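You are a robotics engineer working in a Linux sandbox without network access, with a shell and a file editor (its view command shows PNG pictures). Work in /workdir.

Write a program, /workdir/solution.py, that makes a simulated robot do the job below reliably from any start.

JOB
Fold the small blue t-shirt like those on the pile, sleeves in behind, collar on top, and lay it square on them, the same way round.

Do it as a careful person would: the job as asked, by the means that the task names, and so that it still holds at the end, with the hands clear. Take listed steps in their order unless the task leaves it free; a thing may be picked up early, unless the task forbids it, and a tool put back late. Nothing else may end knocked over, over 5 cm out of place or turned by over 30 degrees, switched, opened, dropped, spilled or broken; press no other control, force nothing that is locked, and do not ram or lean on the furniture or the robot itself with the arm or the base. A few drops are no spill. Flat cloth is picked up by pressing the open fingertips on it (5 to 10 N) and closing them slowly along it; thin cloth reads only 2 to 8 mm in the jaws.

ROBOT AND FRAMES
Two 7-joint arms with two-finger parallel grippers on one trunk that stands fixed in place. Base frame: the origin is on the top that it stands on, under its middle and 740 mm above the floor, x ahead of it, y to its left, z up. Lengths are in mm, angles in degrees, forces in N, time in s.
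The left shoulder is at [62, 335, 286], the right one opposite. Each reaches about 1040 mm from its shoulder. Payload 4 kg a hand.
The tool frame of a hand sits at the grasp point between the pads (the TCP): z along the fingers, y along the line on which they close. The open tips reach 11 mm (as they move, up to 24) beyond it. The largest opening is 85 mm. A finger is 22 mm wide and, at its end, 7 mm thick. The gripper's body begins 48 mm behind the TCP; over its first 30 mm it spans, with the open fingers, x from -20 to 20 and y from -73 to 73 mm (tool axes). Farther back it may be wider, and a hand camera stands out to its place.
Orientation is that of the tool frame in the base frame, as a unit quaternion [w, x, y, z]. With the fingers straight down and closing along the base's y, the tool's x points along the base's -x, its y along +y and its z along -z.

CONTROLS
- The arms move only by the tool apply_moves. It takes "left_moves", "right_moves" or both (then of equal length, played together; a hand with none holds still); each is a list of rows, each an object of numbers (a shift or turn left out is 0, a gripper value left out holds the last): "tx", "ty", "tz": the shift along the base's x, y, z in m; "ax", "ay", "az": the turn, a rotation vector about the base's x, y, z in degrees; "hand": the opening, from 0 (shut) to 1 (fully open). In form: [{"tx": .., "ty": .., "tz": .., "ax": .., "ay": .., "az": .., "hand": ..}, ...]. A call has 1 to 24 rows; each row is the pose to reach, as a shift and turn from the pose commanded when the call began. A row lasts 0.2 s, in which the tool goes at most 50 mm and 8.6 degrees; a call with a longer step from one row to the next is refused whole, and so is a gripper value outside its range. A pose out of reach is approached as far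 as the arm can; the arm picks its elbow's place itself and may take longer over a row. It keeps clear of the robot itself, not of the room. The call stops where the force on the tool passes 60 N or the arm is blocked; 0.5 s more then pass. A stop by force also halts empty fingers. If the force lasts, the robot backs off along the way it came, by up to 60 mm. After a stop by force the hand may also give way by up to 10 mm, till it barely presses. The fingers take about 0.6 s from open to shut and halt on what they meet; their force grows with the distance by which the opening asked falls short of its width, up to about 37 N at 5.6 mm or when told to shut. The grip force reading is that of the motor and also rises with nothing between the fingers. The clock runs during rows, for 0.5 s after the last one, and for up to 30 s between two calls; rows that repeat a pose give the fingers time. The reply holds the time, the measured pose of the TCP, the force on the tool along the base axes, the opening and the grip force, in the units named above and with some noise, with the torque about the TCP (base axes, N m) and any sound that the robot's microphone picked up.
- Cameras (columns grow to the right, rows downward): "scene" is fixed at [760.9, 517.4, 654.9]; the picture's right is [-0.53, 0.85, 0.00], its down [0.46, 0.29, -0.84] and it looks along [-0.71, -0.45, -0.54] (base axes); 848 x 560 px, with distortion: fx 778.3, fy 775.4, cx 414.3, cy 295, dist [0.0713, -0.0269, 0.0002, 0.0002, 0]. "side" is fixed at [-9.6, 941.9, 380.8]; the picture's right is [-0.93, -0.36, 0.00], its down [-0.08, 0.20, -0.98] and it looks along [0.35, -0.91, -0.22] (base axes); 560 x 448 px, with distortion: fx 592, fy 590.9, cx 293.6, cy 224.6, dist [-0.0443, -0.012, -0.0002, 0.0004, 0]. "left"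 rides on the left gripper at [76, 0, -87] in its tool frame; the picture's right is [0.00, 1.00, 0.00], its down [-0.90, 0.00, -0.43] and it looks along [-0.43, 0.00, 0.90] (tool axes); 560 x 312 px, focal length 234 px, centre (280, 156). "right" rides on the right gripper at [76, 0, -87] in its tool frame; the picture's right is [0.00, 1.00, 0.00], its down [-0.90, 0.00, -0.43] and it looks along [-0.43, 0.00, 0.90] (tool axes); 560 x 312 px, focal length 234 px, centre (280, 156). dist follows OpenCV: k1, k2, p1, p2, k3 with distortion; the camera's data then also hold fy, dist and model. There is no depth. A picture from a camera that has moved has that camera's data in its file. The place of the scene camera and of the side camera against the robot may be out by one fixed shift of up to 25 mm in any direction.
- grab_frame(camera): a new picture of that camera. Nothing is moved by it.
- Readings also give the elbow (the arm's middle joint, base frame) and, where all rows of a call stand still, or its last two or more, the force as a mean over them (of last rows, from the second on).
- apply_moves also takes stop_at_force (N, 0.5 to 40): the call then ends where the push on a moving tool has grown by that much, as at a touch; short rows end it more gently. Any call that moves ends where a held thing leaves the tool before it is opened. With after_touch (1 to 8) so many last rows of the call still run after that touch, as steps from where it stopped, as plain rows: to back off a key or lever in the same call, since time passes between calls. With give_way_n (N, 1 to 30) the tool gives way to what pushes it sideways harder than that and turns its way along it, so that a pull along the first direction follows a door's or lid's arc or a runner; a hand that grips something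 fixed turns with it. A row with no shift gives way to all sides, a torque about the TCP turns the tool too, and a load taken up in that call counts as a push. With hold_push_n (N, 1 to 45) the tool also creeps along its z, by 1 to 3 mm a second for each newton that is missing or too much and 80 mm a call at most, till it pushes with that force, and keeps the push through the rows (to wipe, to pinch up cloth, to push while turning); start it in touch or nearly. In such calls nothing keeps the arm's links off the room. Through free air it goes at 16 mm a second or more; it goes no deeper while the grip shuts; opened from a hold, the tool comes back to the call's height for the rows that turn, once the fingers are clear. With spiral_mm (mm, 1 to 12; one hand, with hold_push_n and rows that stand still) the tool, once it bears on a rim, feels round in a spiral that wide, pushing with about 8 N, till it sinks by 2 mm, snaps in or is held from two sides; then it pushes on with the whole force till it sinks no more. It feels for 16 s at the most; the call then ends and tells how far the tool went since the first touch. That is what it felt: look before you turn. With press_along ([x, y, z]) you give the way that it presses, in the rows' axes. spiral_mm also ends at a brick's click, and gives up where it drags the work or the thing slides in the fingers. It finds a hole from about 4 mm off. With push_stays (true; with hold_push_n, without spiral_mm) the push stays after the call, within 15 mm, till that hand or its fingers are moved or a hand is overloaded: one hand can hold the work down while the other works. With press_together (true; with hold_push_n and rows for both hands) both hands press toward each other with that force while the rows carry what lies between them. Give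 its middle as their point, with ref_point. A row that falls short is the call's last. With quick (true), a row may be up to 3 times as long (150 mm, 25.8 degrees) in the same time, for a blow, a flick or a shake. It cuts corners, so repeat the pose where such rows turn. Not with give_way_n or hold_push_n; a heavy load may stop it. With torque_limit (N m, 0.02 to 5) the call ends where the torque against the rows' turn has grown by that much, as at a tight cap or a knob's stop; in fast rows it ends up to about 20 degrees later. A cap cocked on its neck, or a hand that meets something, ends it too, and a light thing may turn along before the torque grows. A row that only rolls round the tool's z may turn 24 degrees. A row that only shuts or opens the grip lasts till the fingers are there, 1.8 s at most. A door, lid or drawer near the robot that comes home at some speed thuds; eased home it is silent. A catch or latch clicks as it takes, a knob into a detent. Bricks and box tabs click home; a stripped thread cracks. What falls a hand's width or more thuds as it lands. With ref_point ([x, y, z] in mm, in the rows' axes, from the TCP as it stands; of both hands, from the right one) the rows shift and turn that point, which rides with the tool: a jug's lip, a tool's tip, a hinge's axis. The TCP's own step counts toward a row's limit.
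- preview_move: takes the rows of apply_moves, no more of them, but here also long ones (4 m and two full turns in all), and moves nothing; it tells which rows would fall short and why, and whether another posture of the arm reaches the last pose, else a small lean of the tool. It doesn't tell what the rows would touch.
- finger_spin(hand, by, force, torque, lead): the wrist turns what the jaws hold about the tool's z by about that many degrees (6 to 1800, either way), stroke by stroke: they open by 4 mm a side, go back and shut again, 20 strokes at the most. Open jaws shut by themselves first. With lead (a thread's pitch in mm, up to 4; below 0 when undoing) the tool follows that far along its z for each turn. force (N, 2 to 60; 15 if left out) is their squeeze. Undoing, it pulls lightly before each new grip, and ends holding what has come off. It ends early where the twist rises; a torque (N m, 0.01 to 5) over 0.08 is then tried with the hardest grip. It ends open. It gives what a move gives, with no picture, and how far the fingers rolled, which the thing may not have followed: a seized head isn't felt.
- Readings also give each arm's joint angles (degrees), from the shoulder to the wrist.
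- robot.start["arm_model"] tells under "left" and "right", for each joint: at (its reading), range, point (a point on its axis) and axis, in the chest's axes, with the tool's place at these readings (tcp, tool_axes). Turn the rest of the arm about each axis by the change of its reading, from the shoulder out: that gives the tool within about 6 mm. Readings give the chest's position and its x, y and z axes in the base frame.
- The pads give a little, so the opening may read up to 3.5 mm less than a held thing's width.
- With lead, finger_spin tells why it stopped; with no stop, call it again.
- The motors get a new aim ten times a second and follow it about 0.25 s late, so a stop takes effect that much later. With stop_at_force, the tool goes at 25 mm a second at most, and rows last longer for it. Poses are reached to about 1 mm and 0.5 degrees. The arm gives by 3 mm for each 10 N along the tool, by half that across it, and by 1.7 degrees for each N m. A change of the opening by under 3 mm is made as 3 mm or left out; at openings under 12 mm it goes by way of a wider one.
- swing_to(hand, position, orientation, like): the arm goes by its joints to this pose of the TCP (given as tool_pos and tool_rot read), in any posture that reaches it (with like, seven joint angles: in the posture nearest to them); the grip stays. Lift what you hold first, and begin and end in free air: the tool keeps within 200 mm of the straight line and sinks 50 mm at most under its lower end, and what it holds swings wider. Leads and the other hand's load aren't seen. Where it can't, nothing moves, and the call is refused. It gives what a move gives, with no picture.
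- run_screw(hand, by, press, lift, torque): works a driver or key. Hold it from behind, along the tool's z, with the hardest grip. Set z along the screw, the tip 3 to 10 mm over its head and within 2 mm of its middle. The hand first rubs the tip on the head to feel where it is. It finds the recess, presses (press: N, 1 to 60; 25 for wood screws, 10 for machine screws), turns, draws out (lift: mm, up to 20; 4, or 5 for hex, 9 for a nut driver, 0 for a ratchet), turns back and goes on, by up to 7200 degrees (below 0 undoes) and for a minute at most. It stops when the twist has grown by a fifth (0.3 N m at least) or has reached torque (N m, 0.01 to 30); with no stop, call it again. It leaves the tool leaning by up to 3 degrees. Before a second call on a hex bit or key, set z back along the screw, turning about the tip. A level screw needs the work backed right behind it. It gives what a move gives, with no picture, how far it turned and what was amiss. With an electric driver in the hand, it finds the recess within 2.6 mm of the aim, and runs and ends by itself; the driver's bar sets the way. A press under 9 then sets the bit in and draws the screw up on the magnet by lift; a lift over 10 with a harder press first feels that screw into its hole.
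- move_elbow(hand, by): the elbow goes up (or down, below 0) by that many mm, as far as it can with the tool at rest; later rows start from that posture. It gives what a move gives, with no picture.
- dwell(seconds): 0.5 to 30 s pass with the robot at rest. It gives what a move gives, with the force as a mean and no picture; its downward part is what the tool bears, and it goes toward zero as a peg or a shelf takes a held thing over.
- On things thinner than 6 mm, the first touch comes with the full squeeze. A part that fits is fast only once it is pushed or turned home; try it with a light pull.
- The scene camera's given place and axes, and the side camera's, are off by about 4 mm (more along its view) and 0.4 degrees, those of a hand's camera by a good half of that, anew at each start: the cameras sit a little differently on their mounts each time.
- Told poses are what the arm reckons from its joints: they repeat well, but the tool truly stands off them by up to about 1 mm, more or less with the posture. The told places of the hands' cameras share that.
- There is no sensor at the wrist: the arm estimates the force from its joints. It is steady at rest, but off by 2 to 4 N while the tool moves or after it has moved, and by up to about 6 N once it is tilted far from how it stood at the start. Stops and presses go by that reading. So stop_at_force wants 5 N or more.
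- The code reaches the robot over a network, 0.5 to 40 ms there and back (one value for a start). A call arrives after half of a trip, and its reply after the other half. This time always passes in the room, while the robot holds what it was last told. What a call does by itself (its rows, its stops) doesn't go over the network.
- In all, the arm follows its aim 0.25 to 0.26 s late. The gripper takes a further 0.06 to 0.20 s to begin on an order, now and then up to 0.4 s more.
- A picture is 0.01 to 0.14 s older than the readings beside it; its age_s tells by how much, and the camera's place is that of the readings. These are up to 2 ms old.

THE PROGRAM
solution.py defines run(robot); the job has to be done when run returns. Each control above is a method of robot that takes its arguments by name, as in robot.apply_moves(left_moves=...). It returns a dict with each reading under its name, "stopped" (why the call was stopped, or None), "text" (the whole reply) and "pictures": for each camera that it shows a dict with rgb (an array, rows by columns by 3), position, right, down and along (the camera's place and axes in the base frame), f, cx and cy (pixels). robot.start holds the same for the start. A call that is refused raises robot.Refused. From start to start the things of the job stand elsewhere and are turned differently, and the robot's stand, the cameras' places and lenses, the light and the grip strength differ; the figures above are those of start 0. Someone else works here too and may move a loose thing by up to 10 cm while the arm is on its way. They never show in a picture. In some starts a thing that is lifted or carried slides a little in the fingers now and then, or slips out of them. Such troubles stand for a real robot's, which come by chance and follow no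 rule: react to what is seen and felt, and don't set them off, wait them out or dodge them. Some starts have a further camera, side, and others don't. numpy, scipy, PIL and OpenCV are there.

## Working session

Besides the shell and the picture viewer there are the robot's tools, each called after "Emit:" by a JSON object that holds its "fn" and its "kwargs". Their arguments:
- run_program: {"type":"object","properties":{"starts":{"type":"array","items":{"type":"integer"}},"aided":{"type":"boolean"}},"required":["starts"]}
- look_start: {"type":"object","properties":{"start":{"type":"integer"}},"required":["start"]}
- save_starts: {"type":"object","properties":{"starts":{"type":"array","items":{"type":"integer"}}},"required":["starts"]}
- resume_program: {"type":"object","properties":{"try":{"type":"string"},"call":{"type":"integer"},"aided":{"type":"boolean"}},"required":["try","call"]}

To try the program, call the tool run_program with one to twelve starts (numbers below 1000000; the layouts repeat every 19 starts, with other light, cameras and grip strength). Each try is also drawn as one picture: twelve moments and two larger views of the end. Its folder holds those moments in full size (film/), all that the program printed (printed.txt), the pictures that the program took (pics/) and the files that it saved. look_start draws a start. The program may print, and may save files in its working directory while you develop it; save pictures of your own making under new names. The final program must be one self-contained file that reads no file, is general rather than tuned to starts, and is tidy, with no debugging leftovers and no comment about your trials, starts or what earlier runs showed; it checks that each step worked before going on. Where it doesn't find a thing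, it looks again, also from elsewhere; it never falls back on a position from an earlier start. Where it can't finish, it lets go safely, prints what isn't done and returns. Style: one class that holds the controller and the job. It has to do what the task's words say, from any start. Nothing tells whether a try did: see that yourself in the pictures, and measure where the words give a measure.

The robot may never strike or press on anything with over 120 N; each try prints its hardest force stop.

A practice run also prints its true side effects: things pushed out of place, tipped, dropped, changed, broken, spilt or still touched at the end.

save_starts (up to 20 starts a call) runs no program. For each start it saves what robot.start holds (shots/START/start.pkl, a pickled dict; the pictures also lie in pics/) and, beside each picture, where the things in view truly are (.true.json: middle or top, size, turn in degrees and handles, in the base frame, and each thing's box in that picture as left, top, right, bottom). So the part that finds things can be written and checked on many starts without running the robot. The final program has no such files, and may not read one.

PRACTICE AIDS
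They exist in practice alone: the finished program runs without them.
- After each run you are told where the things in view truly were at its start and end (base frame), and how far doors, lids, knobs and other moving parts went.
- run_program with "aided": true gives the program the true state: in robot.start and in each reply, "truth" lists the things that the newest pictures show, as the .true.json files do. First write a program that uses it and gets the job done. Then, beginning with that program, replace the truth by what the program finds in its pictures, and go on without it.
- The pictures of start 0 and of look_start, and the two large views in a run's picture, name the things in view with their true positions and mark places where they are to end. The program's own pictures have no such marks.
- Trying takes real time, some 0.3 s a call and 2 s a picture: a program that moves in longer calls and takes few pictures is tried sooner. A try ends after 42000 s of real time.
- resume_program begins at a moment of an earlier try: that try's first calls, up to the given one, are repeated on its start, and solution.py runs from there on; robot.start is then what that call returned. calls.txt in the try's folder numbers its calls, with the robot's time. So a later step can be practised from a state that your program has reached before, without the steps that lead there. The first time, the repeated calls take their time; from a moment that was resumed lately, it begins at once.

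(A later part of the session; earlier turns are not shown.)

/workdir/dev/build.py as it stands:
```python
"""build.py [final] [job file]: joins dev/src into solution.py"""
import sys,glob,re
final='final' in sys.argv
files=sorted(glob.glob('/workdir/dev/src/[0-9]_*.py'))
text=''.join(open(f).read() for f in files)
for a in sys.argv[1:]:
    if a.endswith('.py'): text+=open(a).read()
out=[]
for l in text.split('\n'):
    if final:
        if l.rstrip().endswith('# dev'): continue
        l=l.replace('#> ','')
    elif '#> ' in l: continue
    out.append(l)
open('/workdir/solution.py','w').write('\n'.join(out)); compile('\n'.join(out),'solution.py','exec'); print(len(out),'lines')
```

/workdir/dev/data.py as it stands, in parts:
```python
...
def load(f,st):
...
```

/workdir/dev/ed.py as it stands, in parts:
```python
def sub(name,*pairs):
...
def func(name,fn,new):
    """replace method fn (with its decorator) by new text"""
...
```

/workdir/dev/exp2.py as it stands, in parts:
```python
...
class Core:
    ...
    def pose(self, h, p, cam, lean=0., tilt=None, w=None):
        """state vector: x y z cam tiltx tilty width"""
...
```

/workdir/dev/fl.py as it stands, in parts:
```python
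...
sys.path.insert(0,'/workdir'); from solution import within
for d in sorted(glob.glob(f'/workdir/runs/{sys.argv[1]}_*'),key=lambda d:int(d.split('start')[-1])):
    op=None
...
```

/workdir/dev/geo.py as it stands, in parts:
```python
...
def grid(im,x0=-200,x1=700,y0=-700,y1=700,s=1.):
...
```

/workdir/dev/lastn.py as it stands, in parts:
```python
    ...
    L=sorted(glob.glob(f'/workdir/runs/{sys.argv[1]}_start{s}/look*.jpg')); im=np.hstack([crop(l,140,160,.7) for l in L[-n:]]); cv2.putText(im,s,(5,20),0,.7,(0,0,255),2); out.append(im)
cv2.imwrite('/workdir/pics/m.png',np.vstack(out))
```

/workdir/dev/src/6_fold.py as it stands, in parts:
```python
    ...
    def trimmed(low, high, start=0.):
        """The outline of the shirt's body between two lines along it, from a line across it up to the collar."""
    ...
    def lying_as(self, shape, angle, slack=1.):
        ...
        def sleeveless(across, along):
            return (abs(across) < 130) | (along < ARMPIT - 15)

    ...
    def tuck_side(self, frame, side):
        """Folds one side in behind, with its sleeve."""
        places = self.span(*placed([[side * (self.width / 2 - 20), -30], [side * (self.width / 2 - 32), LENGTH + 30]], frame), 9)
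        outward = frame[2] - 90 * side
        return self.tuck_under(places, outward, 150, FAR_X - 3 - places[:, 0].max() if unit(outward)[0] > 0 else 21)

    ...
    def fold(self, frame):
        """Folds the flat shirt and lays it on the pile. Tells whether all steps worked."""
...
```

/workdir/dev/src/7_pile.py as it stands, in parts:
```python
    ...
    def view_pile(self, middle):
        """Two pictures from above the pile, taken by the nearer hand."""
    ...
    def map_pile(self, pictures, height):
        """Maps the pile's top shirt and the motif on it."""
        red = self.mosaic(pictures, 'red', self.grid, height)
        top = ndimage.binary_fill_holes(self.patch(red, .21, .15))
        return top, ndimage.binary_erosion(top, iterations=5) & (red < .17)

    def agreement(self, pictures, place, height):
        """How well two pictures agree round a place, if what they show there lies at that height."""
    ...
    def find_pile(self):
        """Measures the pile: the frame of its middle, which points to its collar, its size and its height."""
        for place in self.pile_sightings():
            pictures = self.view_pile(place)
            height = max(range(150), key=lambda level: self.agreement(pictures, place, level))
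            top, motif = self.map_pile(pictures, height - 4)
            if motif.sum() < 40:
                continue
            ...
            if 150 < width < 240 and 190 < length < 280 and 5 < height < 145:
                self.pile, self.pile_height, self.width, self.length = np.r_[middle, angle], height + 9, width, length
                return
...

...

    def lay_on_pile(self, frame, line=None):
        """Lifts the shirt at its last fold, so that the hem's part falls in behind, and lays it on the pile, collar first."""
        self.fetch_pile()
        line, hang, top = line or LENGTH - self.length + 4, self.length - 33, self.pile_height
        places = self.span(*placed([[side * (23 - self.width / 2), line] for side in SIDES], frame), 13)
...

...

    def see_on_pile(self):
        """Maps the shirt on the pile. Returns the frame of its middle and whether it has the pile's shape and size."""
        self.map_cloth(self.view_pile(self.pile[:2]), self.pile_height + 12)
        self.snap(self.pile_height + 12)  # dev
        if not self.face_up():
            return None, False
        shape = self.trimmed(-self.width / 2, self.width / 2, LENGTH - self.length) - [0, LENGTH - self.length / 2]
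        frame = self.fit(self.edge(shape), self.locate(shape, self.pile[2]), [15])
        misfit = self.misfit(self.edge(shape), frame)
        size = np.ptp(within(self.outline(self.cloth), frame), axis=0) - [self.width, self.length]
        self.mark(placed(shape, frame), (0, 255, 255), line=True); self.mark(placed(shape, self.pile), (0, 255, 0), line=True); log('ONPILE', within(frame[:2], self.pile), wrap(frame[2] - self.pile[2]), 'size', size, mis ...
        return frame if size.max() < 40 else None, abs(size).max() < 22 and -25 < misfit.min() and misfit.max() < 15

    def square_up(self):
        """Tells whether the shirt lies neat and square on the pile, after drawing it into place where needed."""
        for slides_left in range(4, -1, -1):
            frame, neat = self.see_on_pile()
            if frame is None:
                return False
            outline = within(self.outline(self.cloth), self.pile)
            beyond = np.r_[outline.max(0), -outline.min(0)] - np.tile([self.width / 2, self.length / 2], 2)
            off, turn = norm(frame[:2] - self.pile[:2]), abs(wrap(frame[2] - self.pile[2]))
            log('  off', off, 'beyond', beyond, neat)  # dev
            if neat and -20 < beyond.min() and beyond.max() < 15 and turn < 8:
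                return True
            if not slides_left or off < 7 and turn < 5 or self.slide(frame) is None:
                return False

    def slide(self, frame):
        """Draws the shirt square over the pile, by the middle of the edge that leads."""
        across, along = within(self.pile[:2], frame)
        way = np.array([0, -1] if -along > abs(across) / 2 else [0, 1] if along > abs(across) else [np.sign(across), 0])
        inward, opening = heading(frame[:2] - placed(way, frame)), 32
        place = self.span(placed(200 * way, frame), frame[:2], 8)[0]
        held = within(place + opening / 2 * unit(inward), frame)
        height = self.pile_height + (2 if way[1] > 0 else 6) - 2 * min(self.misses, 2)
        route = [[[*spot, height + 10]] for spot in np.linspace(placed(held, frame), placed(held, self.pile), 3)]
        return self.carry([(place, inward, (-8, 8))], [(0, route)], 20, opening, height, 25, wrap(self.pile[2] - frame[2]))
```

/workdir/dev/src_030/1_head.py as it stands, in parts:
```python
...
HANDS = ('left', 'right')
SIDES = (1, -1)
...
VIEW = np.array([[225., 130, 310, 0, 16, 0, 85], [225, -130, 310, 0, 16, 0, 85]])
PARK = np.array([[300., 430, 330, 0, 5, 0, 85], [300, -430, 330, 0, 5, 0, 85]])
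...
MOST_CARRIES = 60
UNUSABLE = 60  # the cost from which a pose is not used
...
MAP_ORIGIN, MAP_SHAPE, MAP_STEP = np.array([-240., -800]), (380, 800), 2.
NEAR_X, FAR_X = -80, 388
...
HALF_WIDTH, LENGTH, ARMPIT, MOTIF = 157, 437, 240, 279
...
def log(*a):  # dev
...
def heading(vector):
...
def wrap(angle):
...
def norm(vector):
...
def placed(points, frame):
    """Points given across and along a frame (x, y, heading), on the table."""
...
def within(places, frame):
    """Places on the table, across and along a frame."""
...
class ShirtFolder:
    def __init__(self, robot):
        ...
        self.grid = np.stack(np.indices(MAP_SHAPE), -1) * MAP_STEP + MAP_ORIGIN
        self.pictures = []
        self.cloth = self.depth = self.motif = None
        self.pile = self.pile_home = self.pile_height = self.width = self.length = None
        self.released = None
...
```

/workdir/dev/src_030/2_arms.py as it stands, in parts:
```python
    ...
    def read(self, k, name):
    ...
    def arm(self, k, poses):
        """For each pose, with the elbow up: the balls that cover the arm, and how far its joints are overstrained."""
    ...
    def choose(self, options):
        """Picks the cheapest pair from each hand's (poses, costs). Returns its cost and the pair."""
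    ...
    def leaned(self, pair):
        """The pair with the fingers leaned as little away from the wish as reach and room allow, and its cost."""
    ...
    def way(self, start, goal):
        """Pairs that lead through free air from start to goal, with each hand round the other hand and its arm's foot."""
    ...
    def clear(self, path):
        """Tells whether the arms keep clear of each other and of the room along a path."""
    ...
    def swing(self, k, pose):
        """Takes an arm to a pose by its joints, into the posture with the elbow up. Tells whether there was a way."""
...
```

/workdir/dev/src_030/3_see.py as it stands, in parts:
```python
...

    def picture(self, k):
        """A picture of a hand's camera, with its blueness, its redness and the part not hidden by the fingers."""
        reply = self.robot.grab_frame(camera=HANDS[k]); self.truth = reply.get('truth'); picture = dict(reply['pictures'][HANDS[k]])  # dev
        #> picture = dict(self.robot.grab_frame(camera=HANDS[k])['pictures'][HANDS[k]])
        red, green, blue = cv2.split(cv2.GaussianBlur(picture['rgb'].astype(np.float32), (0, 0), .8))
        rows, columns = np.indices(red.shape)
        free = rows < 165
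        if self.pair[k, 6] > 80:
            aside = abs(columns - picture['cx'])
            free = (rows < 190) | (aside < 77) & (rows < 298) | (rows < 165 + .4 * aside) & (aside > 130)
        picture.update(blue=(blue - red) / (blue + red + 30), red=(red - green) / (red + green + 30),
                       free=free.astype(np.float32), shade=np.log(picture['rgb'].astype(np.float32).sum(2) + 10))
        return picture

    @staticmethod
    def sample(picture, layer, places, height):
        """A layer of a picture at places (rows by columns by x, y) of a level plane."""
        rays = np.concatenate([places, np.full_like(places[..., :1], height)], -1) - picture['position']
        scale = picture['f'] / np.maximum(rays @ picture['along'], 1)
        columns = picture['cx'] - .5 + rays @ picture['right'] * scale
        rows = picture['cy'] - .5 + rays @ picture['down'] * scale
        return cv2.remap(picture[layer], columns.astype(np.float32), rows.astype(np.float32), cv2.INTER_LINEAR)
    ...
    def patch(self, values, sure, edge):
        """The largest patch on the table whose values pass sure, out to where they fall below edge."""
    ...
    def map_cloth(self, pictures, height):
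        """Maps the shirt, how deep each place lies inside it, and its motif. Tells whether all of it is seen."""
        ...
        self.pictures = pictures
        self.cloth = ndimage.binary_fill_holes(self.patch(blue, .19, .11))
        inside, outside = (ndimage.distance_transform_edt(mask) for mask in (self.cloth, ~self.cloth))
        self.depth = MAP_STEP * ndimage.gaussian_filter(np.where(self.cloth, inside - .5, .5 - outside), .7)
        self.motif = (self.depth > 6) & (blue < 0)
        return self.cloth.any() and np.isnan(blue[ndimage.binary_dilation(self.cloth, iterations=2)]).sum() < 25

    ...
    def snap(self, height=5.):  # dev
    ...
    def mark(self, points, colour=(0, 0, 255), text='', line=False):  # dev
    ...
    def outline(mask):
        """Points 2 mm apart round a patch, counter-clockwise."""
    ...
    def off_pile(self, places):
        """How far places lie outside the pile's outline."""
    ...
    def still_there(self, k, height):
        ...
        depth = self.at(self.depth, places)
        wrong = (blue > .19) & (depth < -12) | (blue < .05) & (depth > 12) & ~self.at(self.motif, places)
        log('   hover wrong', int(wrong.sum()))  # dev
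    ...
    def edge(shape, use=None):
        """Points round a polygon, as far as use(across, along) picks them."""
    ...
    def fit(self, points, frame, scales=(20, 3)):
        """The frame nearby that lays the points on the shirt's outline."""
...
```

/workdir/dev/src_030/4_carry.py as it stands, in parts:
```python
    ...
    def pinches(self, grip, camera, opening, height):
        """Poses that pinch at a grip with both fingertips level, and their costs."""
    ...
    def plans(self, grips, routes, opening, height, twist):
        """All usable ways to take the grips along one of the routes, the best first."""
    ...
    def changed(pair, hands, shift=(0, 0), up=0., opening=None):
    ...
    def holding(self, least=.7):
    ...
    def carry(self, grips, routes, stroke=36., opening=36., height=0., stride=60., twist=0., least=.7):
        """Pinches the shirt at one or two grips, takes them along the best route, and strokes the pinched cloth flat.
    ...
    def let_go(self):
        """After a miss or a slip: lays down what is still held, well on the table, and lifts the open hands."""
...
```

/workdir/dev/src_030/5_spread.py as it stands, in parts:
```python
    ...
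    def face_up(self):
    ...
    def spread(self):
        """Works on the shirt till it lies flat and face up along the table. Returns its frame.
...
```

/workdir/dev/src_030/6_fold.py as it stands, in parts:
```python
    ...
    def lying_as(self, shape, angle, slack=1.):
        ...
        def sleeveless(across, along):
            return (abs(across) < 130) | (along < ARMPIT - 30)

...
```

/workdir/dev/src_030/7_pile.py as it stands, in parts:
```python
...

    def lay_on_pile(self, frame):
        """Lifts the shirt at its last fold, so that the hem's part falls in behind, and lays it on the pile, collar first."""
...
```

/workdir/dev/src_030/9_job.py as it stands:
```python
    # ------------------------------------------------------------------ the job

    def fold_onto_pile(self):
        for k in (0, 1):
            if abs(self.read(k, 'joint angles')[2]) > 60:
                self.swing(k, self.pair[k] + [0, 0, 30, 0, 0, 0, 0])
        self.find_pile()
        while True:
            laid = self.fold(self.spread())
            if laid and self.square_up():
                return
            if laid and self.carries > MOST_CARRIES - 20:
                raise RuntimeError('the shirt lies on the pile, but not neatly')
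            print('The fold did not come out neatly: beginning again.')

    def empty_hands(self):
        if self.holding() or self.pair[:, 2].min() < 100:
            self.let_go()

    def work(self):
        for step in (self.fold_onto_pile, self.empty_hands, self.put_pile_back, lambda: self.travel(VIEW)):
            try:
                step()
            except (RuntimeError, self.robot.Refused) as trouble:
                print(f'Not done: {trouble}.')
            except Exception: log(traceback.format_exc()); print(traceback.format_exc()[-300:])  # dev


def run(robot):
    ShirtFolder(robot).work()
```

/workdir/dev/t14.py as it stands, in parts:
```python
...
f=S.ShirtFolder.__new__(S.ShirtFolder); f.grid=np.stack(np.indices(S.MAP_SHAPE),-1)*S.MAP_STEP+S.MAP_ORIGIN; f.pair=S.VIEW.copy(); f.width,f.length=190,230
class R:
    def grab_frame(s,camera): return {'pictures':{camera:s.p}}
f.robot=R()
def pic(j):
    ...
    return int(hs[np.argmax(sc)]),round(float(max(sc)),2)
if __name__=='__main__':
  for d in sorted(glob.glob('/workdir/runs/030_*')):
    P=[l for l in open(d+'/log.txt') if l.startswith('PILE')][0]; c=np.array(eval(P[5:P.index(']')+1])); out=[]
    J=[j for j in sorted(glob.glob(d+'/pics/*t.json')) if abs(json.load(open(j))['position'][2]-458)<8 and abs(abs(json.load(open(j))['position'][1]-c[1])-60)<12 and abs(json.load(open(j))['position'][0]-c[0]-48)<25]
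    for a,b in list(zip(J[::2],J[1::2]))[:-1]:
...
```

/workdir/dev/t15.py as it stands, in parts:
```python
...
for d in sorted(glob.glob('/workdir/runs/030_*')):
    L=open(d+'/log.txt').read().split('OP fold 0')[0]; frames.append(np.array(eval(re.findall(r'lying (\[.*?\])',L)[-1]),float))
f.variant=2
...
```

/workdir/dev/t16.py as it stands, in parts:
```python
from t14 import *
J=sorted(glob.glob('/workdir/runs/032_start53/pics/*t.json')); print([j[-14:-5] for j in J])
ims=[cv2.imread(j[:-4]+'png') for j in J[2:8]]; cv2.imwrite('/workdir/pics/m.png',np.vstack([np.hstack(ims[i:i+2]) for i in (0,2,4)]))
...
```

```bash
cd /workdir/dev; python3 - <<'E'
from ed import *
func('3','picture','''
    def picture(self, k):
        """A picture of a hand's camera, with its blueness, its redness and the part not hidden by the fingers.

        The camera's colour cast is taken from the table, in the wide views with the hand open.
        """
        reply = self.robot.grab_frame(camera=HANDS[k]); self.truth = reply.get('truth'); picture = dict(reply['pictures'][HANDS[k]])  # dev
        #> picture = dict(self.robot.grab_frame(camera=HANDS[k])['pictures'][HANDS[k]])
        colours = cv2.GaussianBlur(picture['rgb'].astype(np.float32), (0, 0), .8) + 1
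        rows, columns = np.indices(colours.shape[:2])
        picture.update(free=np.float32(rows < 165), hue=colours / colours.mean(2, keepdims=True),
                       shade=np.log(picture['rgb'].astype(np.float32).sum(2) + 10))
        if self.pair[k, 6] > 80:
            aside = abs(columns - picture['cx'])
            picture['free'] = np.float32((rows < 190) | (aside < 77) & (rows < 298) | (rows < 165 + .4 * aside) & (aside > 130))
            table = (self.sample(picture, 'free', self.grid, 0) > .99) & (self.grid[..., 0] < FAR_X)
            self.casts[k] = np.median(self.sample(picture, 'hue', self.grid, 0)[table], 0)
        red, green, blue = cv2.split(colours / self.casts[k])
        picture.update(blue=(blue - red) / (blue + red + 30), red=(red - green) / (red + green + 30))
        return picture
''')
sub('1',"        self.pictures = []\n","        self.pictures = []\n        self.casts = np.ones((2, 3), np.float32)\n")
sub('3',"self.patch(blue, .19, .11)","self.patch(blue, .24, .18)","(blue < 0)","(blue < .075)","(blue > .19) & (depth < -12) | (blue < .05)","(blue > .25) & (depth < -12) | (blue < .12)")
sub('7',"self.patch(red, .21, .15)","self.patch(red, .18, .12)","(red < .17)","(red < .15)",
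"    def lay_on_pile(self, frame, line=None):","    def lay_on_pile(self, frame):","line or LENGTH","LENGTH")
sub('6',"(along < ARMPIT - 15)","(along < ARMPIT - 30)")
E
sed -i 's/^f.robot=R()/f.robot=R(); f.casts=np.ones((2,3),np.float32)/' t14.py; python3 build.py; cat > t18.py <<'E'
from t14 import *
def show(*a): print(*[np.round(x).astype(int).tolist() if isinstance(x,np.ndarray) else round(x,1) if isinstance(x,float) else x for x in a],end=' ')
S.log=lambda *a: show(*a) if a[0] in('PILE','  carry') else 0
f.snap=f.mark=lambda *a,**k:0
def views(d):
    P=[l for l in open(d+'/log.txt') if l.startswith('PILE')]; c=np.array(eval(P[-1][5:P[-1].index(']')+1])) if P else np.array([164,520])
    pos={j:np.array(json.load(open(j))['position']) for j in sorted(glob.glob(d+'/pics/*t.json'))}
    return c,[j for j,p in pos.items() if abs(p[2]-458)<8 and abs(abs(p[1]-c[1])-60)<15 and abs(p[0]-c[0]-48)<25],[j for j,p in pos.items() if abs(abs(p[1])-130)<8 and abs(p[2]-438)<8]
if __name__=='__main__':
  ims=[]
  for d in sorted(glob.glob('/workdir/runs/030_*'))+['/workdir/runs/032_start53']:
    c,J,V=views(d); print(d[-2:],end=' ')
    f.view_pile=lambda p:[pic(J[0]),pic(J[1])]; f.pile=np.r_[c,0.]; f.find_pile(); c0=f.casts[0].copy()
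    if not V: continue
    cs=[]
    for j in V:
        if J[0][-9:]==j[-9:]: pic(j); cs.append(f.casts[0]-c0)
    ps=[pic(J[-2]),pic(J[-1])]; f.map_cloth(ps,f.pile_height+12); m=f.grid[f.motif].mean(0)
    h=max(range(150),key=lambda l:f.agreement(ps,m,l))
    G=S.placed(np.stack(np.indices((130,150)),-1)*2.-[130,150],f.pile); sh=f.sample(ps[0],'shade',G,f.pile_height+25); bl=ndimage.binary_erosion(f.sample(ps[0],'blue',G,f.pile_height+25)>.3,iterations=4)
    g=lambda s:ndimage.gaussian_filter(sh*bl,s)/(ndimage.gaussian_filter(bl*1.,s)+1e-6)
    r=(g(2)-g(10))*bl
    print('cast drift',np.abs(cs).max().round(3),'motif h',h+9-f.pile_height,'rough',(r[bl].std()*1000).round(), 'red',f.map_pile(ps,f.pile_height)[0].sum()); ims.append(cv2.resize(np.clip(128+r.T[::-1]*900,0,255).astype(np.uint8),None,fx=2,fy=2))
  cv2.imwrite('/workdir/pics/m.png',np.vstack([np.hstack(ims[:6]),np.hstack(ims[6:])]))
E
python3 t18.py
```

```text
1097 lines
19 PILE [170, 520] 181.3 29 191.0 231.6 cast drift 0.004 motif h 45 rough 29.0 red 0
21 PILE [141, -520] 3.1 35 191.3 231.3 cast drift 0.004 motif h 49 rough 33.0 red 0
24 PILE [136, -521] 1.3 32 190.3 231.1 cast drift 0.004 motif h 46 rough 35.0 red 0
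25 PILE [166, 520] 181.9 34 189.8 230.2 cast drift 0.004 motif h 45 rough 58.0 red 0
27 PILE [166, 520] -178.8 27 191.0 231.6 cast drift 0.004 motif h 56 rough 44.0 red 0
29 PILE [170, 518] 181.3 32 192.1 231.4 cast drift 0.004 motif h 46 rough 39.0 red 0
31 PILE [161, 516] 182.0 33 190.9 230.9 cast drift 0.005 motif h 54 rough 40.0 red 0
32 PILE [170, 521] 181.6 36 189.3 230.3 cast drift 0.004 motif h 41 rough 30.0 red 0
34 PILE [168, 516] 181.4 34 191.1 231.1 cast drift 0.004 motif h 40 rough 31.0 red 0
35 PILE [216, 518] 181.3 32 192.0 230.8 cast drift 0.004 motif h 42 rough 24.0 red 0
36 PILE [167, 518] 181.3 39 191.0 229.6 cast drift 0.004 motif h 55 rough 47.0 red 0
37 PILE [167, 520] 181.9 35 191.0 230.6 cast drift 0.005 motif h 54 rough 49.0 red 0
53 PILE [164, 520] -178.8 32 192.1 231.2 
```

View /workdir/pics/m.png

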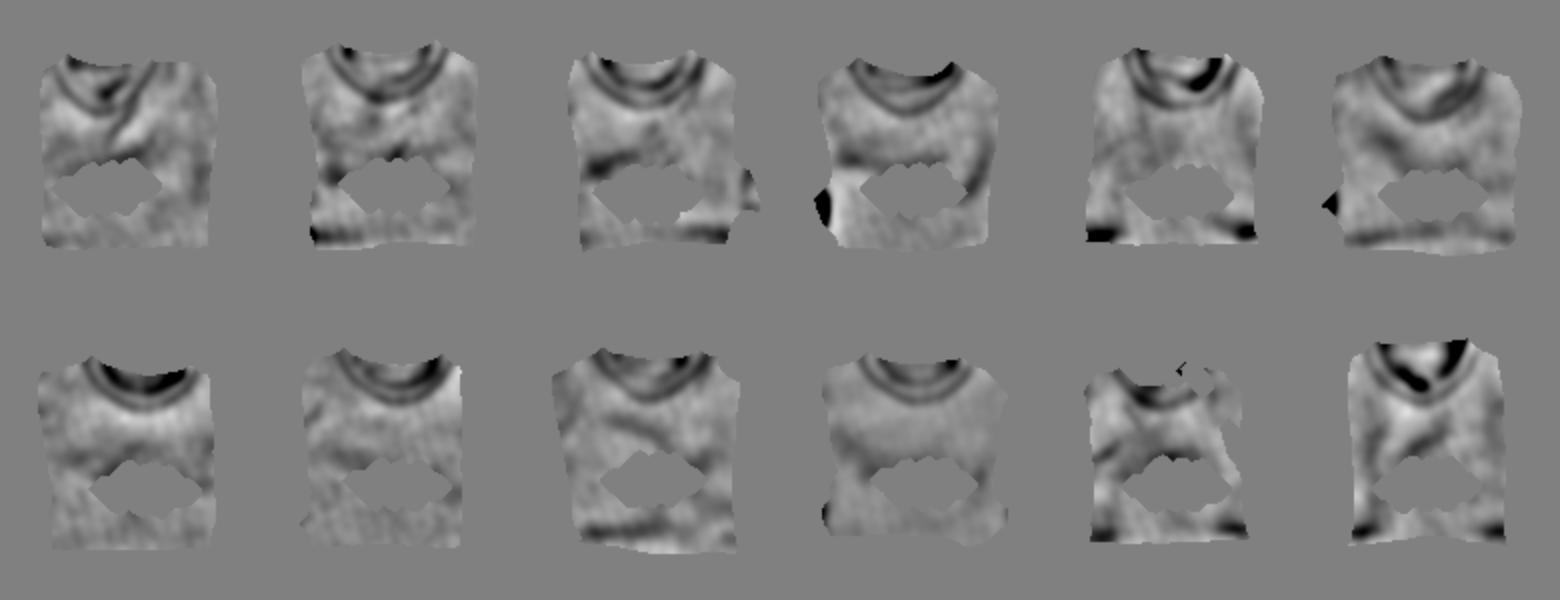

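```bash
cd /workdir/dev; cat > t19.py <<'E'
from t18 import *
import re
S.log=lambda *a:0
def prof(fr,vs):
    o=S.within(f.outline(f.cloth),fr); return ' '.join('%4d/%3d'%(o[abs(o[:,1]-v)<6,0].min(),o[abs(o[:,1]-v)<6,0].max()) for v in vs)
for d in sorted(glob.glob(f'/workdir/runs/{sys.argv[1]}_*')):
    c,J,V=views(d); T=open(d+'/log.txt').read(); print(d[-2:],end=' ')
    calls=[l.split() for l in open(d+'/calls.txt')]; P=sorted(glob.glob(d+'/pics/*t.json'))[2:]; G=[float(w[1]) for w in calls if w[3]=='grab_frame']
    for op in ('0','1'):
        t=T[T.rindex(f'OP fold {op} True'):]; clock=float(re.search(r'clock ([\d.]+)',t)[1]); fr=np.array(eval(re.search(r'lying (\[.*?\])',t)[1]),float)
        f.map_cloth([pic(j) for j,g in zip(P,G) if abs(g-clock)<.7],8); m=S.within(f.grid[f.motif].mean(0),fr)
        print('| m %3d'%m[0],prof(fr,(30,215,380) if op=='1' else (30,200)),end=' ')
    f.view_pile=lambda p:[pic(J[0]),pic(J[1])]; f.pile=np.r_[c,0.]; f.find_pile()
    ps=[pic(J[-2]),pic(J[-1])]; f.map_cloth(ps,f.pile_height+38); m=S.within(f.grid[f.motif].mean(0),f.pile);f.map_cloth(ps,f.pile_height+12); print('| m %3d'%m[0],prof(f.pile,(-85,-20,60)))
E
python3 t19.py 030
```

```text
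19 | m  -7 -152/ 81 -158/ 76 | m -16  -83/ 78  -78/ 81  -82/ 76 | m -24  -99/ 82  -98/ 91 -102/100
21 | m   8 -154/ 83 -154/ 77 | m  -3  -91/ 84  -78/ 80  -81/ 79 | m   0  -91/ 89  -84/ 93  -99/101
24 | m   5 -152/ 80 -154/ 77 | m  -1  -83/ 80  -79/ 83  -79/ 81 | m  -4  -81/100  -81/118  -95/104
25 | m  16 -154/ 80 -147/ 78 | m   8  -85/ 80  -76/ 81  -82/ 78 | m   1  -96/ 83  -90/ 91 -105/ 96
27 | m  12 -156/ 81 -148/ 79 | m   4  -92/ 70  -76/ 84  -86/ 81 | m   6  -95/ 92  -91/ 98  -88/107
29 | m  11 -156/ 81 -148/ 81 | m   0  -91/ 82  -79/ 83  -90/ 77 | m   0 -100/ 98 -100/ 99 -110/104
31 | m  21 -161/ 83 -145/ 81 | m   9  -95/ 82  -81/ 82  -91/ 81 | m  10  -89/ 91  -93/ 91 -104/ 91
32 | m  21 -152/ 80 -146/ 75 | m  12  -95/ 81  -78/ 81  -77/ 83 | m   5 -102/ 82  -93/ 82 -100/ 88
34 | m   9 -148/ 81 -145/ 72 | m   1  -83/ 79  -75/ 82  -89/ 78 | m   0  -85/ 93  -96/ 96 -110/101
35 | m  20 -153/ 81 -148/ 78 | m   7  -92/ 83  -85/ 84  -88/ 77 | m  12  -95/107  -86/ 98 -100/112
36 | m  20 -175/ 81 -146/ 84 | m  10  -85/ 74  -75/ 86  -93/ 75 | m   2  -91/ 83  -88/ 81  -98/ 84
37 | m  14 -155/ 83 -149/ 80 | m   3  -88/ 74  -77/ 88  -82/ 83 | m  -6  -89/ 83  -88/ 89  -94/ 91
```

```bash
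cd /workdir/dev; python3 - <<'E'
from ed import *
func('7','see_on_pile','''
    def see_on_pile(self):
        """The shirt's outline, across and along the pile; None unless it lies face up and covers the pile."""
        self.map_cloth(self.view_pile(self.pile[:2]), self.pile_height + 12)
        self.snap(self.pile_height + 12)  # dev
        if not self.face_up() or self.map_pile(self.pictures, self.pile_height)[0].sum() * MAP_STEP ** 2 > 8000:
            return None
        return within(self.outline(self.cloth), self.pile)

    def neat(self, outline):
        """Tells whether the shirt on the pile is flat and square, with the pile's size and edges, and centred."""
        size = np.array([self.width, self.length])
        shape = self.trimmed(-self.width / 2, self.width / 2, LENGTH - self.length) - [0, LENGTH - self.length / 2]
        frame = self.fit(self.edge(shape), self.pile, [15])
        misfit = self.misfit(self.edge(shape), frame)
        beyond = np.array([outline.max(0), -outline.min(0)]) - size / 2
        motif = self.grid[self.motif].mean(0)
        self.mark(placed(shape, frame), (0, 255, 255), line=True); self.mark(placed(shape, self.pile), (0, 255, 0), line=True); log('ONPILE', within(frame[:2], self.pile), wrap(frame[2] - self.pile[2]), 'size', beyond.sum(0), 'beyond', beyond.ravel(), 'misfit', np.r_[misfit.min(), misfit.max()], 'motif', within(motif, frame), 'thick', self.level(self.pictures, motif) + PRINT_DEPTH - self.pile_height)  # dev
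        return (abs(beyond.sum(0)).max() < 20 and -18 < beyond.min() and beyond.max() < 14 and
                -24 < misfit.min() and misfit.max() < 13 and abs(wrap(frame[2] - self.pile[2])) < 7 and
                abs(within(motif, frame)[0]) < 20 and self.level(self.pictures, motif) + PRINT_DEPTH - self.pile_height < 54)

    def pat(self):
        """Presses the shirt gently down on the pile, place by place."""
        k, path = int(self.pile[1] < 0), []
        for spot in itertools.product((35, -25, -85), (-35, 35)):
            options = [(pose[None], np.zeros(1)) for pose in PARK]
            options[k] = self.pinches((placed(spot[::-1], self.pile), 0, (0, 0)), 0, 45, self.pile_height + 13)
            pair = self.choose(options)[1]
            path += [self.changed(pair, [k], up=up) for up in (55, 0, 0, 55)]
        self.travel(self.changed(path[0], [k], up=80))
        self.go(path, 40)

    def push_in(self, spot):
        """Pushes a bulge at the shirt's side in over the pile, with the shut fingers. Tells whether it was in reach."""
        side, height = np.sign(spot[0]), self.pile_height + 6
        start, end = placed([[spot[0] + side * 20, spot[1]], [side * (self.width / 2 - 16), spot[1]]], self.pile)
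        route = [[[*end + back * (start - end), height + up]] for back, up in ((0, 0), (0, 0), (.8, 0), (.8, 120))]
        for _, hands, first, path in self.plans([(start, heading(end - start), (-20, 20))], [(0, route)], 0, height, None):
            hover = self.leaned(self.changed(first, hands, up=115))[1]
            if self.clear(self.way(self.pair, hover) + [first] + path):
                log('OP push', hands, first[hands[0]]); self.mark([start, end])  # dev
                self.travel(hover)
                return self.go([first] + path, 25) or self.let_go()
        return False
''')
func('7','square_up','''
    def square_up(self):
        """Pats the shirt flat on the pile and pushes in what bulges out at its sides. Tells whether it lies neat then."""
        for step in range(6):
            outline = self.see_on_pile()
            if outline is not None: log('  off', 0, self.neat(outline))  # dev
            if outline is None or self.off_pile(placed(outline, self.pile)).max() > 40:
                return False
            bulge = outline[np.argmax(abs(outline[:, 0]))]
            if step == 0:
                self.pat()
            elif step == 5 or abs(bulge[0]) < self.width / 2 + 9 or not self.push_in(bulge):
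                return self.neat(outline)
''')
func('7','slide','')
func('7','agreement','''
    def level(self, pictures, place):
        """The height at which two pictures agree best on what lies round a place."""
        def agreement(height):
            shades = [self.sample(picture, 'shade', places, height) for picture in pictures]
            first, second = ((shade - ndimage.gaussian_filter(shade, 5)).ravel() for shade in shades)
            return first @ second / (norm(first) * norm(second) + 1e-9)

        places = place + np.stack(np.indices((80, 70)), -1) * 2. - [80, 70]
        return max(range(150), key=agreement)
''')
sub('7',"max(range(150), key=lambda level: self.agreement(pictures, place, level))","self.level(pictures, place)","height + 9, width","height + PRINT_DEPTH, width")
sub('1',"\n\n\ndef log","\nPRINT_DEPTH = 9  # how far the motif of a folded shirt lies under its highest place\n\n\ndef log")
sub('6',"side * (self.width / 2 - 20), -30","side * (self.width / 2 - 22), -30")
open('src/9_job.py','w').write('''    # ------------------------------------------------------------------ the job

    def fold_onto_pile(self):
        if self.pile is None:
            for k in (0, 1):
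                if abs(self.read(k, 'joint angles')[2]) > 60:
                    self.swing(k, self.pair[k] + [0, 0, 30, 0, 0, 0, 0])
            self.find_pile()
        while True:
            laid = self.fold(self.spread())
            if laid and self.square_up():
                return
            if laid and self.carries > MOST_CARRIES - 18:
                print('Not done: the shirt lies on the pile, but not neatly.')
                return
            print('The fold did not come out neatly: beginning again.')

    def empty_hands(self):
        if self.holding() or self.pair[:, 2].min() < 100:
            self.let_go()

    def attempt(self, step):
        """Runs a step. Tells whether it got to its end, and prints why if it did not."""
        try:
            step()
        except (RuntimeError, self.robot.Refused) as trouble:
            print(f'Not done: {trouble}.')
            log(traceback.format_exc())  # dev
            return False
        except Exception: log(traceback.format_exc()); print(traceback.format_exc()[-300:]); return False  # dev
        return True

    def work(self):
        for _ in range(4):
            ended = self.attempt(self.fold_onto_pile)
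            self.attempt(self.empty_hands)
            if ended or self.carries >= MOST_CARRIES:
                break
        self.attempt(self.put_pile_back)
        self.attempt(lambda: self.travel(VIEW))


def run(robot):
    ShirtFolder(robot).work()
''')
E
cat > job_once.py <<'E'
def run(robot):
    f = ShirtFolder(robot); carry, square = f.carry, f.square_up; left = [22]
    def capped(*a, **k):
        if left[0] <= 0: f.carries = MOST_CARRIES
        n = f.carries; r = carry(*a, **k); left[0] -= f.carries - n
        return r
    def once():
        left[0] = 2; return square()
    f.carry, f.square_up = capped, once
    fast = int(robot.start['pictures']['left']['rgb'].sum()) % 2; log('RESULT fast', fast)
    hem = f.tuck_hem
    def tuck(frame):
        if fast: f.carry = lambda *a: capped(*a[:5], 90)
        try: return hem(frame)
        finally: f.carry = capped
    f.tuck_hem = tuck
    f.work()
E
python3 build.py job_once.py; cat > t20.py <<'E'
from t18 import *
S.log=lambda *a: show(*a) if a[0] in('ONPILE','OP push','   gaps') else 0
f.chance=np.random.default_rng(0); f.misses=0
def travel(g): f.pair=g.copy()
f.travel=travel; f.go=lambda p,s=0:(len(p) and travel(p[-1])) or True
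for d in sorted(glob.glob('/workdir/runs/030_*')):
    c,J,V=views(d); print(d[-2:],end=' '); f.pair=S.VIEW.copy()
    f.view_pile=lambda p:[pic(J[0]),pic(J[1])]; f.pile=np.r_[c,0.]; f.find_pile()
    f.view_pile=lambda p:[pic(J[-2]),pic(J[-1])]; print(f.neat(f.see_on_pile()))
    if d[-2:] in ('19','24','35'):
        for spot in ((110,60),(-110,60),(120,-60),(-120,-60)):
            f.pair=S.PARK.copy(); k=int(c[1]<0); f.pair[k]=np.r_[c[0],c[1]+60*S.SIDES[k],330,0,16,0,85]; print('    ',spot,f.push_in(np.array(spot,float)))
        go=f.go; f.go=lambda p,s=0:print('    pat',[q[k,[0,1,2,4]].round().tolist() for q in p[1::4]],f.clear(p),f.arm(k,np.array(p)[:,k])[1].max()); f.pat(); f.go=go
E
python3 t20.py
```

```text
1151 lines
19 ONPILE [-4, 0] -1.2 size [13, -7] beyond [6, -6, 7, -1] misfit [-11, 10] motif [-21, -40] thick 45 False
   gaps 464.2 130.7 120.0 OP push [0] [107, 648, 44, 1, 0, 0, 0]      (110, 60) True
     (-110, 60) False
   gaps 467.6 130.7 120.0 OP push [0] [227, 661, 44, 1, 0, 0, 0]      (120, -60) True
   gaps 421.9 60.0 120.0 OP push [0] [228, 381, 46, 1, -12, 0, 0]      (-120, -60) True
   gaps 530.3 61.5 120.0     pat [[131.0, 484.0, 53.0, -21.0], [134.0, 554.0, 49.0, 0.0], [191.0, 485.0, 50.0, -9.0], [194.0, 555.0, 49.0, 0.0], [256.0, 486.0, 49.0, 0.0], [254.0, 556.0, 49.0, 0.0]] True 0.0
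21 ONPILE [2, 2] 0.4 size [11, 7] beyond [6, 4, 5, 3] misfit [-11, 7] motif [-2, -41] thick 49 True
24 ONPILE [6, -1] 3.6 size [37, -3] beyond [36, -6, 1, 3] misfit [-21, 23] motif [-14, -47] thick 46 False
   gaps 462.0 120.0 133.7 OP push [1] [199, -650, 47, -179, 0, 0, 0]      (110, 60) True
   gaps 414.8 120.0 35.5 OP push [1] [188, -389, 50, -9, -18, 3, 0]      (-110, 60) True
   gaps 463.9 120.0 133.7 OP push [1] [79, -662, 47, -179, 0, 0, 0]      (120, -60) True
     (-120, -60) False
   gaps 523.0 120.0 50.2     pat [[165.0, -485.0, 54.0, -15.0], [172.0, -555.0, 52.0, 0.0], [105.0, -487.0, 57.0, -27.0], [111.0, -557.0, 52.0, -3.0], [45.0, -488.0, 57.0, -30.0], [57.0, -558.0, 53.0, 9.0]] True 26.325325515371702
25 ONPILE [-4, -3] -2.6 size [17, -10] beyond [5, -10, 13, 0] misfit [-20, 9] motif [7, -38] thick 45 True
27 ONPILE [5, 3] -3.8 size [12, -7] beyond [12, 0, 0, -7] misfit [-10, 5] motif [5, -46] thick 56 False
29 ONPILE [-3, -4] -1.5 size [35, -2] beyond [11, -7, 24, 5] misfit [-10, 15] motif [3, -44] thick 46 False
31 ONPILE [-2, -2] 1.6 size [10, -9] beyond [1, -8, 9, -1] misfit [-20, 6] motif [12, -38] thick 54 False
32 ONPILE [-6, 2] -1.2 size [6, -3] beyond [-4, 1, 10, -4] misfit [-14, 3] motif [12, -37] thick 41 True
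34 ONPILE [2, 2] -0.6 size [23, 4] beyond [7, 2, 16, 2] misfit [-16, 18] motif [0, -32] thick 40 False
35 ONPILE [4, 4] -1.5 size [22, -8] beyond [17, -3, 5, -4] misfit [-12, 11] motif [10, -38] thick 42 False
   gaps 471.6 133.7 120.0 OP push [0] [153, 647, 47, 1, 0, 0, 0]      (110, 60) True
   gaps 448.5 21.9 120.0 OP push [0] [154, 385, 51, 21, -22, -9, 0]      (-110, 60) True
   gaps 477.7 133.7 120.0 OP push [0] [273, 660, 47, 1, 0, 0, 0]      (120, -60) True
   gaps 440.3 92.7 120.0 OP push [0] [278, 380, 47, 1, -3, 0, 0]      (-120, -60) True
   gaps 516.7 83.5 120.0     pat [[177.0, 483.0, 54.0, -12.0], [181.0, 552.0, 52.0, 0.0], [242.0, 484.0, 52.0, 0.0], [240.0, 554.0, 52.0, 0.0], [302.0, 485.0, 52.0, 0.0], [300.0, 555.0, 52.0, 0.0]] True 0.0
36 ONPILE [-5, -1] 1.2 size [-7, -17] beyond [-10, -12, 3, -5] misfit [-24, -3] motif [8, -35] thick 55 False
37 ONPILE [-2, 9] 0.6 size [-5, 6] beyond [-4, 11, -1, -5] misfit [-11, 7] motif [-6, -45] thick 54 False
```

```bash
cd /workdir/dev; python3 - <<'E'
from ed import *
sub('7','''            pair = self.choose(options)[1]
            path += [self.changed(pair, [k], up=up) for up in (55, 0, 0, 55)]
        self.travel(self.changed(path[0], [k], up=80))
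        self.go(path, 40)
''','''            cost, pair = self.choose(options)
            if cost < UNUSABLE:
                path += [self.changed(pair, [k], up=up) for up in (55, 0, 0, 55)]
        if path:
            self.travel(self.changed(path[0], [k], up=80))
            if not self.go(path + [self.changed(path[-1], [k], up=80)], 40):
                self.let_go()
''','''            elif step == 5 or abs(bulge[0]) < self.width / 2 + 9 or not self.push_in(bulge):
''','''            elif step == 5 or abs(bulge[0]) < self.width / 2 + 9 or not any(
                    self.push_in(bulge + [0, along]) for along in (0, 20, -20, 45, -45)):
''',"side * 20, spot[1]","side * 17, spot[1]")
E
python3 build.py job_once.py; sed -i 's/f.push_in(np.array(spot,float))/any(f.push_in(np.array(spot,float)+[0,a]) for a in (0,20,-20,45,-45))/' t20.py; python3 t20.py | grep -v ONPILE | cut -c1-150
```

```text
1155 lines
   gaps 463.8 130.7 120.0 OP push [0] [107, 645, 44, 1, 0, 0, 0]      (110, 60) True
   gaps 432.0 21.4 120.0 OP push [0] [128, 391, 49, 11, -29, -6, 0]      (-110, 60) True
   gaps 467.2 130.7 120.0 OP push [0] [227, 658, 44, 1, 0, 0, 0]      (120, -60) True
   gaps 422.7 59.3 120.0 OP push [0] [228, 384, 46, 1, -12, 0, 0]      (-120, -60) True
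   gaps 530.3 61.5 120.0     pat [[131.0, 484.0, 53.0, -21.0], [134.0, 554.0, 49.0, 0.0], [191.0, 485.0, 50.0, -9.0], [194.0, 555.0, 49.0, 0.0], [256.
   gaps 511.8 58.8 120.0     pat [] True 0.0
   gaps 516.9 58.4 120.0     pat [] True 0.0
   gaps 516.9 58.4 120.0     pat [] True 0.0
   gaps 516.9 58.4 120.0     pat [] True 0.0
   gaps 461.7 120.0 133.7 OP push [1] [199, -647, 47, -179, 0, 0, 0]      (110, 60) True
   gaps 415.8 120.0 37.3 OP push [1] [188, -392, 50, -9, -18, 3, 0]      (-110, 60) True
   gaps 463.6 120.0 133.7 OP push [1] [79, -659, 47, -179, 0, 0, 0]      (120, -60) True
   gaps 1.1 3.3 119.9 OP push [0] [113, -386, 51, 21, -22, -9, 0]      (-120, -60) True
   gaps 495.0 120.0 71.2     pat [[165.0, -485.0, 54.0, -15.0], [172.0, -555.0, 52.0, 0.0], [105.0, -487.0, 57.0, -27.0], [111.0, -557.0, 52.0, -3.0],
   gaps 506.2 120.0 78.1     pat [] True 0.0
   gaps 510.9 120.0 77.5     pat [] True 0.0
   gaps 510.9 120.0 77.5     pat [] True 0.0
   gaps 510.9 120.0 77.5     pat [] True 0.0
   gaps 471.3 133.7 120.0 OP push [0] [153, 644, 47, 1, 0, 0, 0]      (110, 60) True
   gaps 449.2 23.9 120.0 OP push [0] [154, 388, 51, 21, -22, -9, 0]      (-110, 60) True
   gaps 477.4 133.7 120.0 OP push [0] [273, 657, 47, 1, 0, 0, 0]      (120, -60) True
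   gaps 440.9 93.6 120.0 OP push [0] [278, 383, 47, 1, -3, 0, 0]      (-120, -60) True
   gaps 516.7 83.5 120.0     pat [[177.0, 483.0, 54.0, -12.0], [181.0, 552.0, 52.0, 0.0], [242.0, 484.0, 52.0, 0.0], [240.0, 554.0, 52.0, 0.0], [302.0
   gaps 500.1 81.8 120.0     pat [] True 0.0
   gaps 504.7 81.3 120.0     pat [] True 0.0
   gaps 504.7 81.3 120.0     pat [] True 0.0
   gaps 504.7 81.3 120.0     pat [] True 0.0
```

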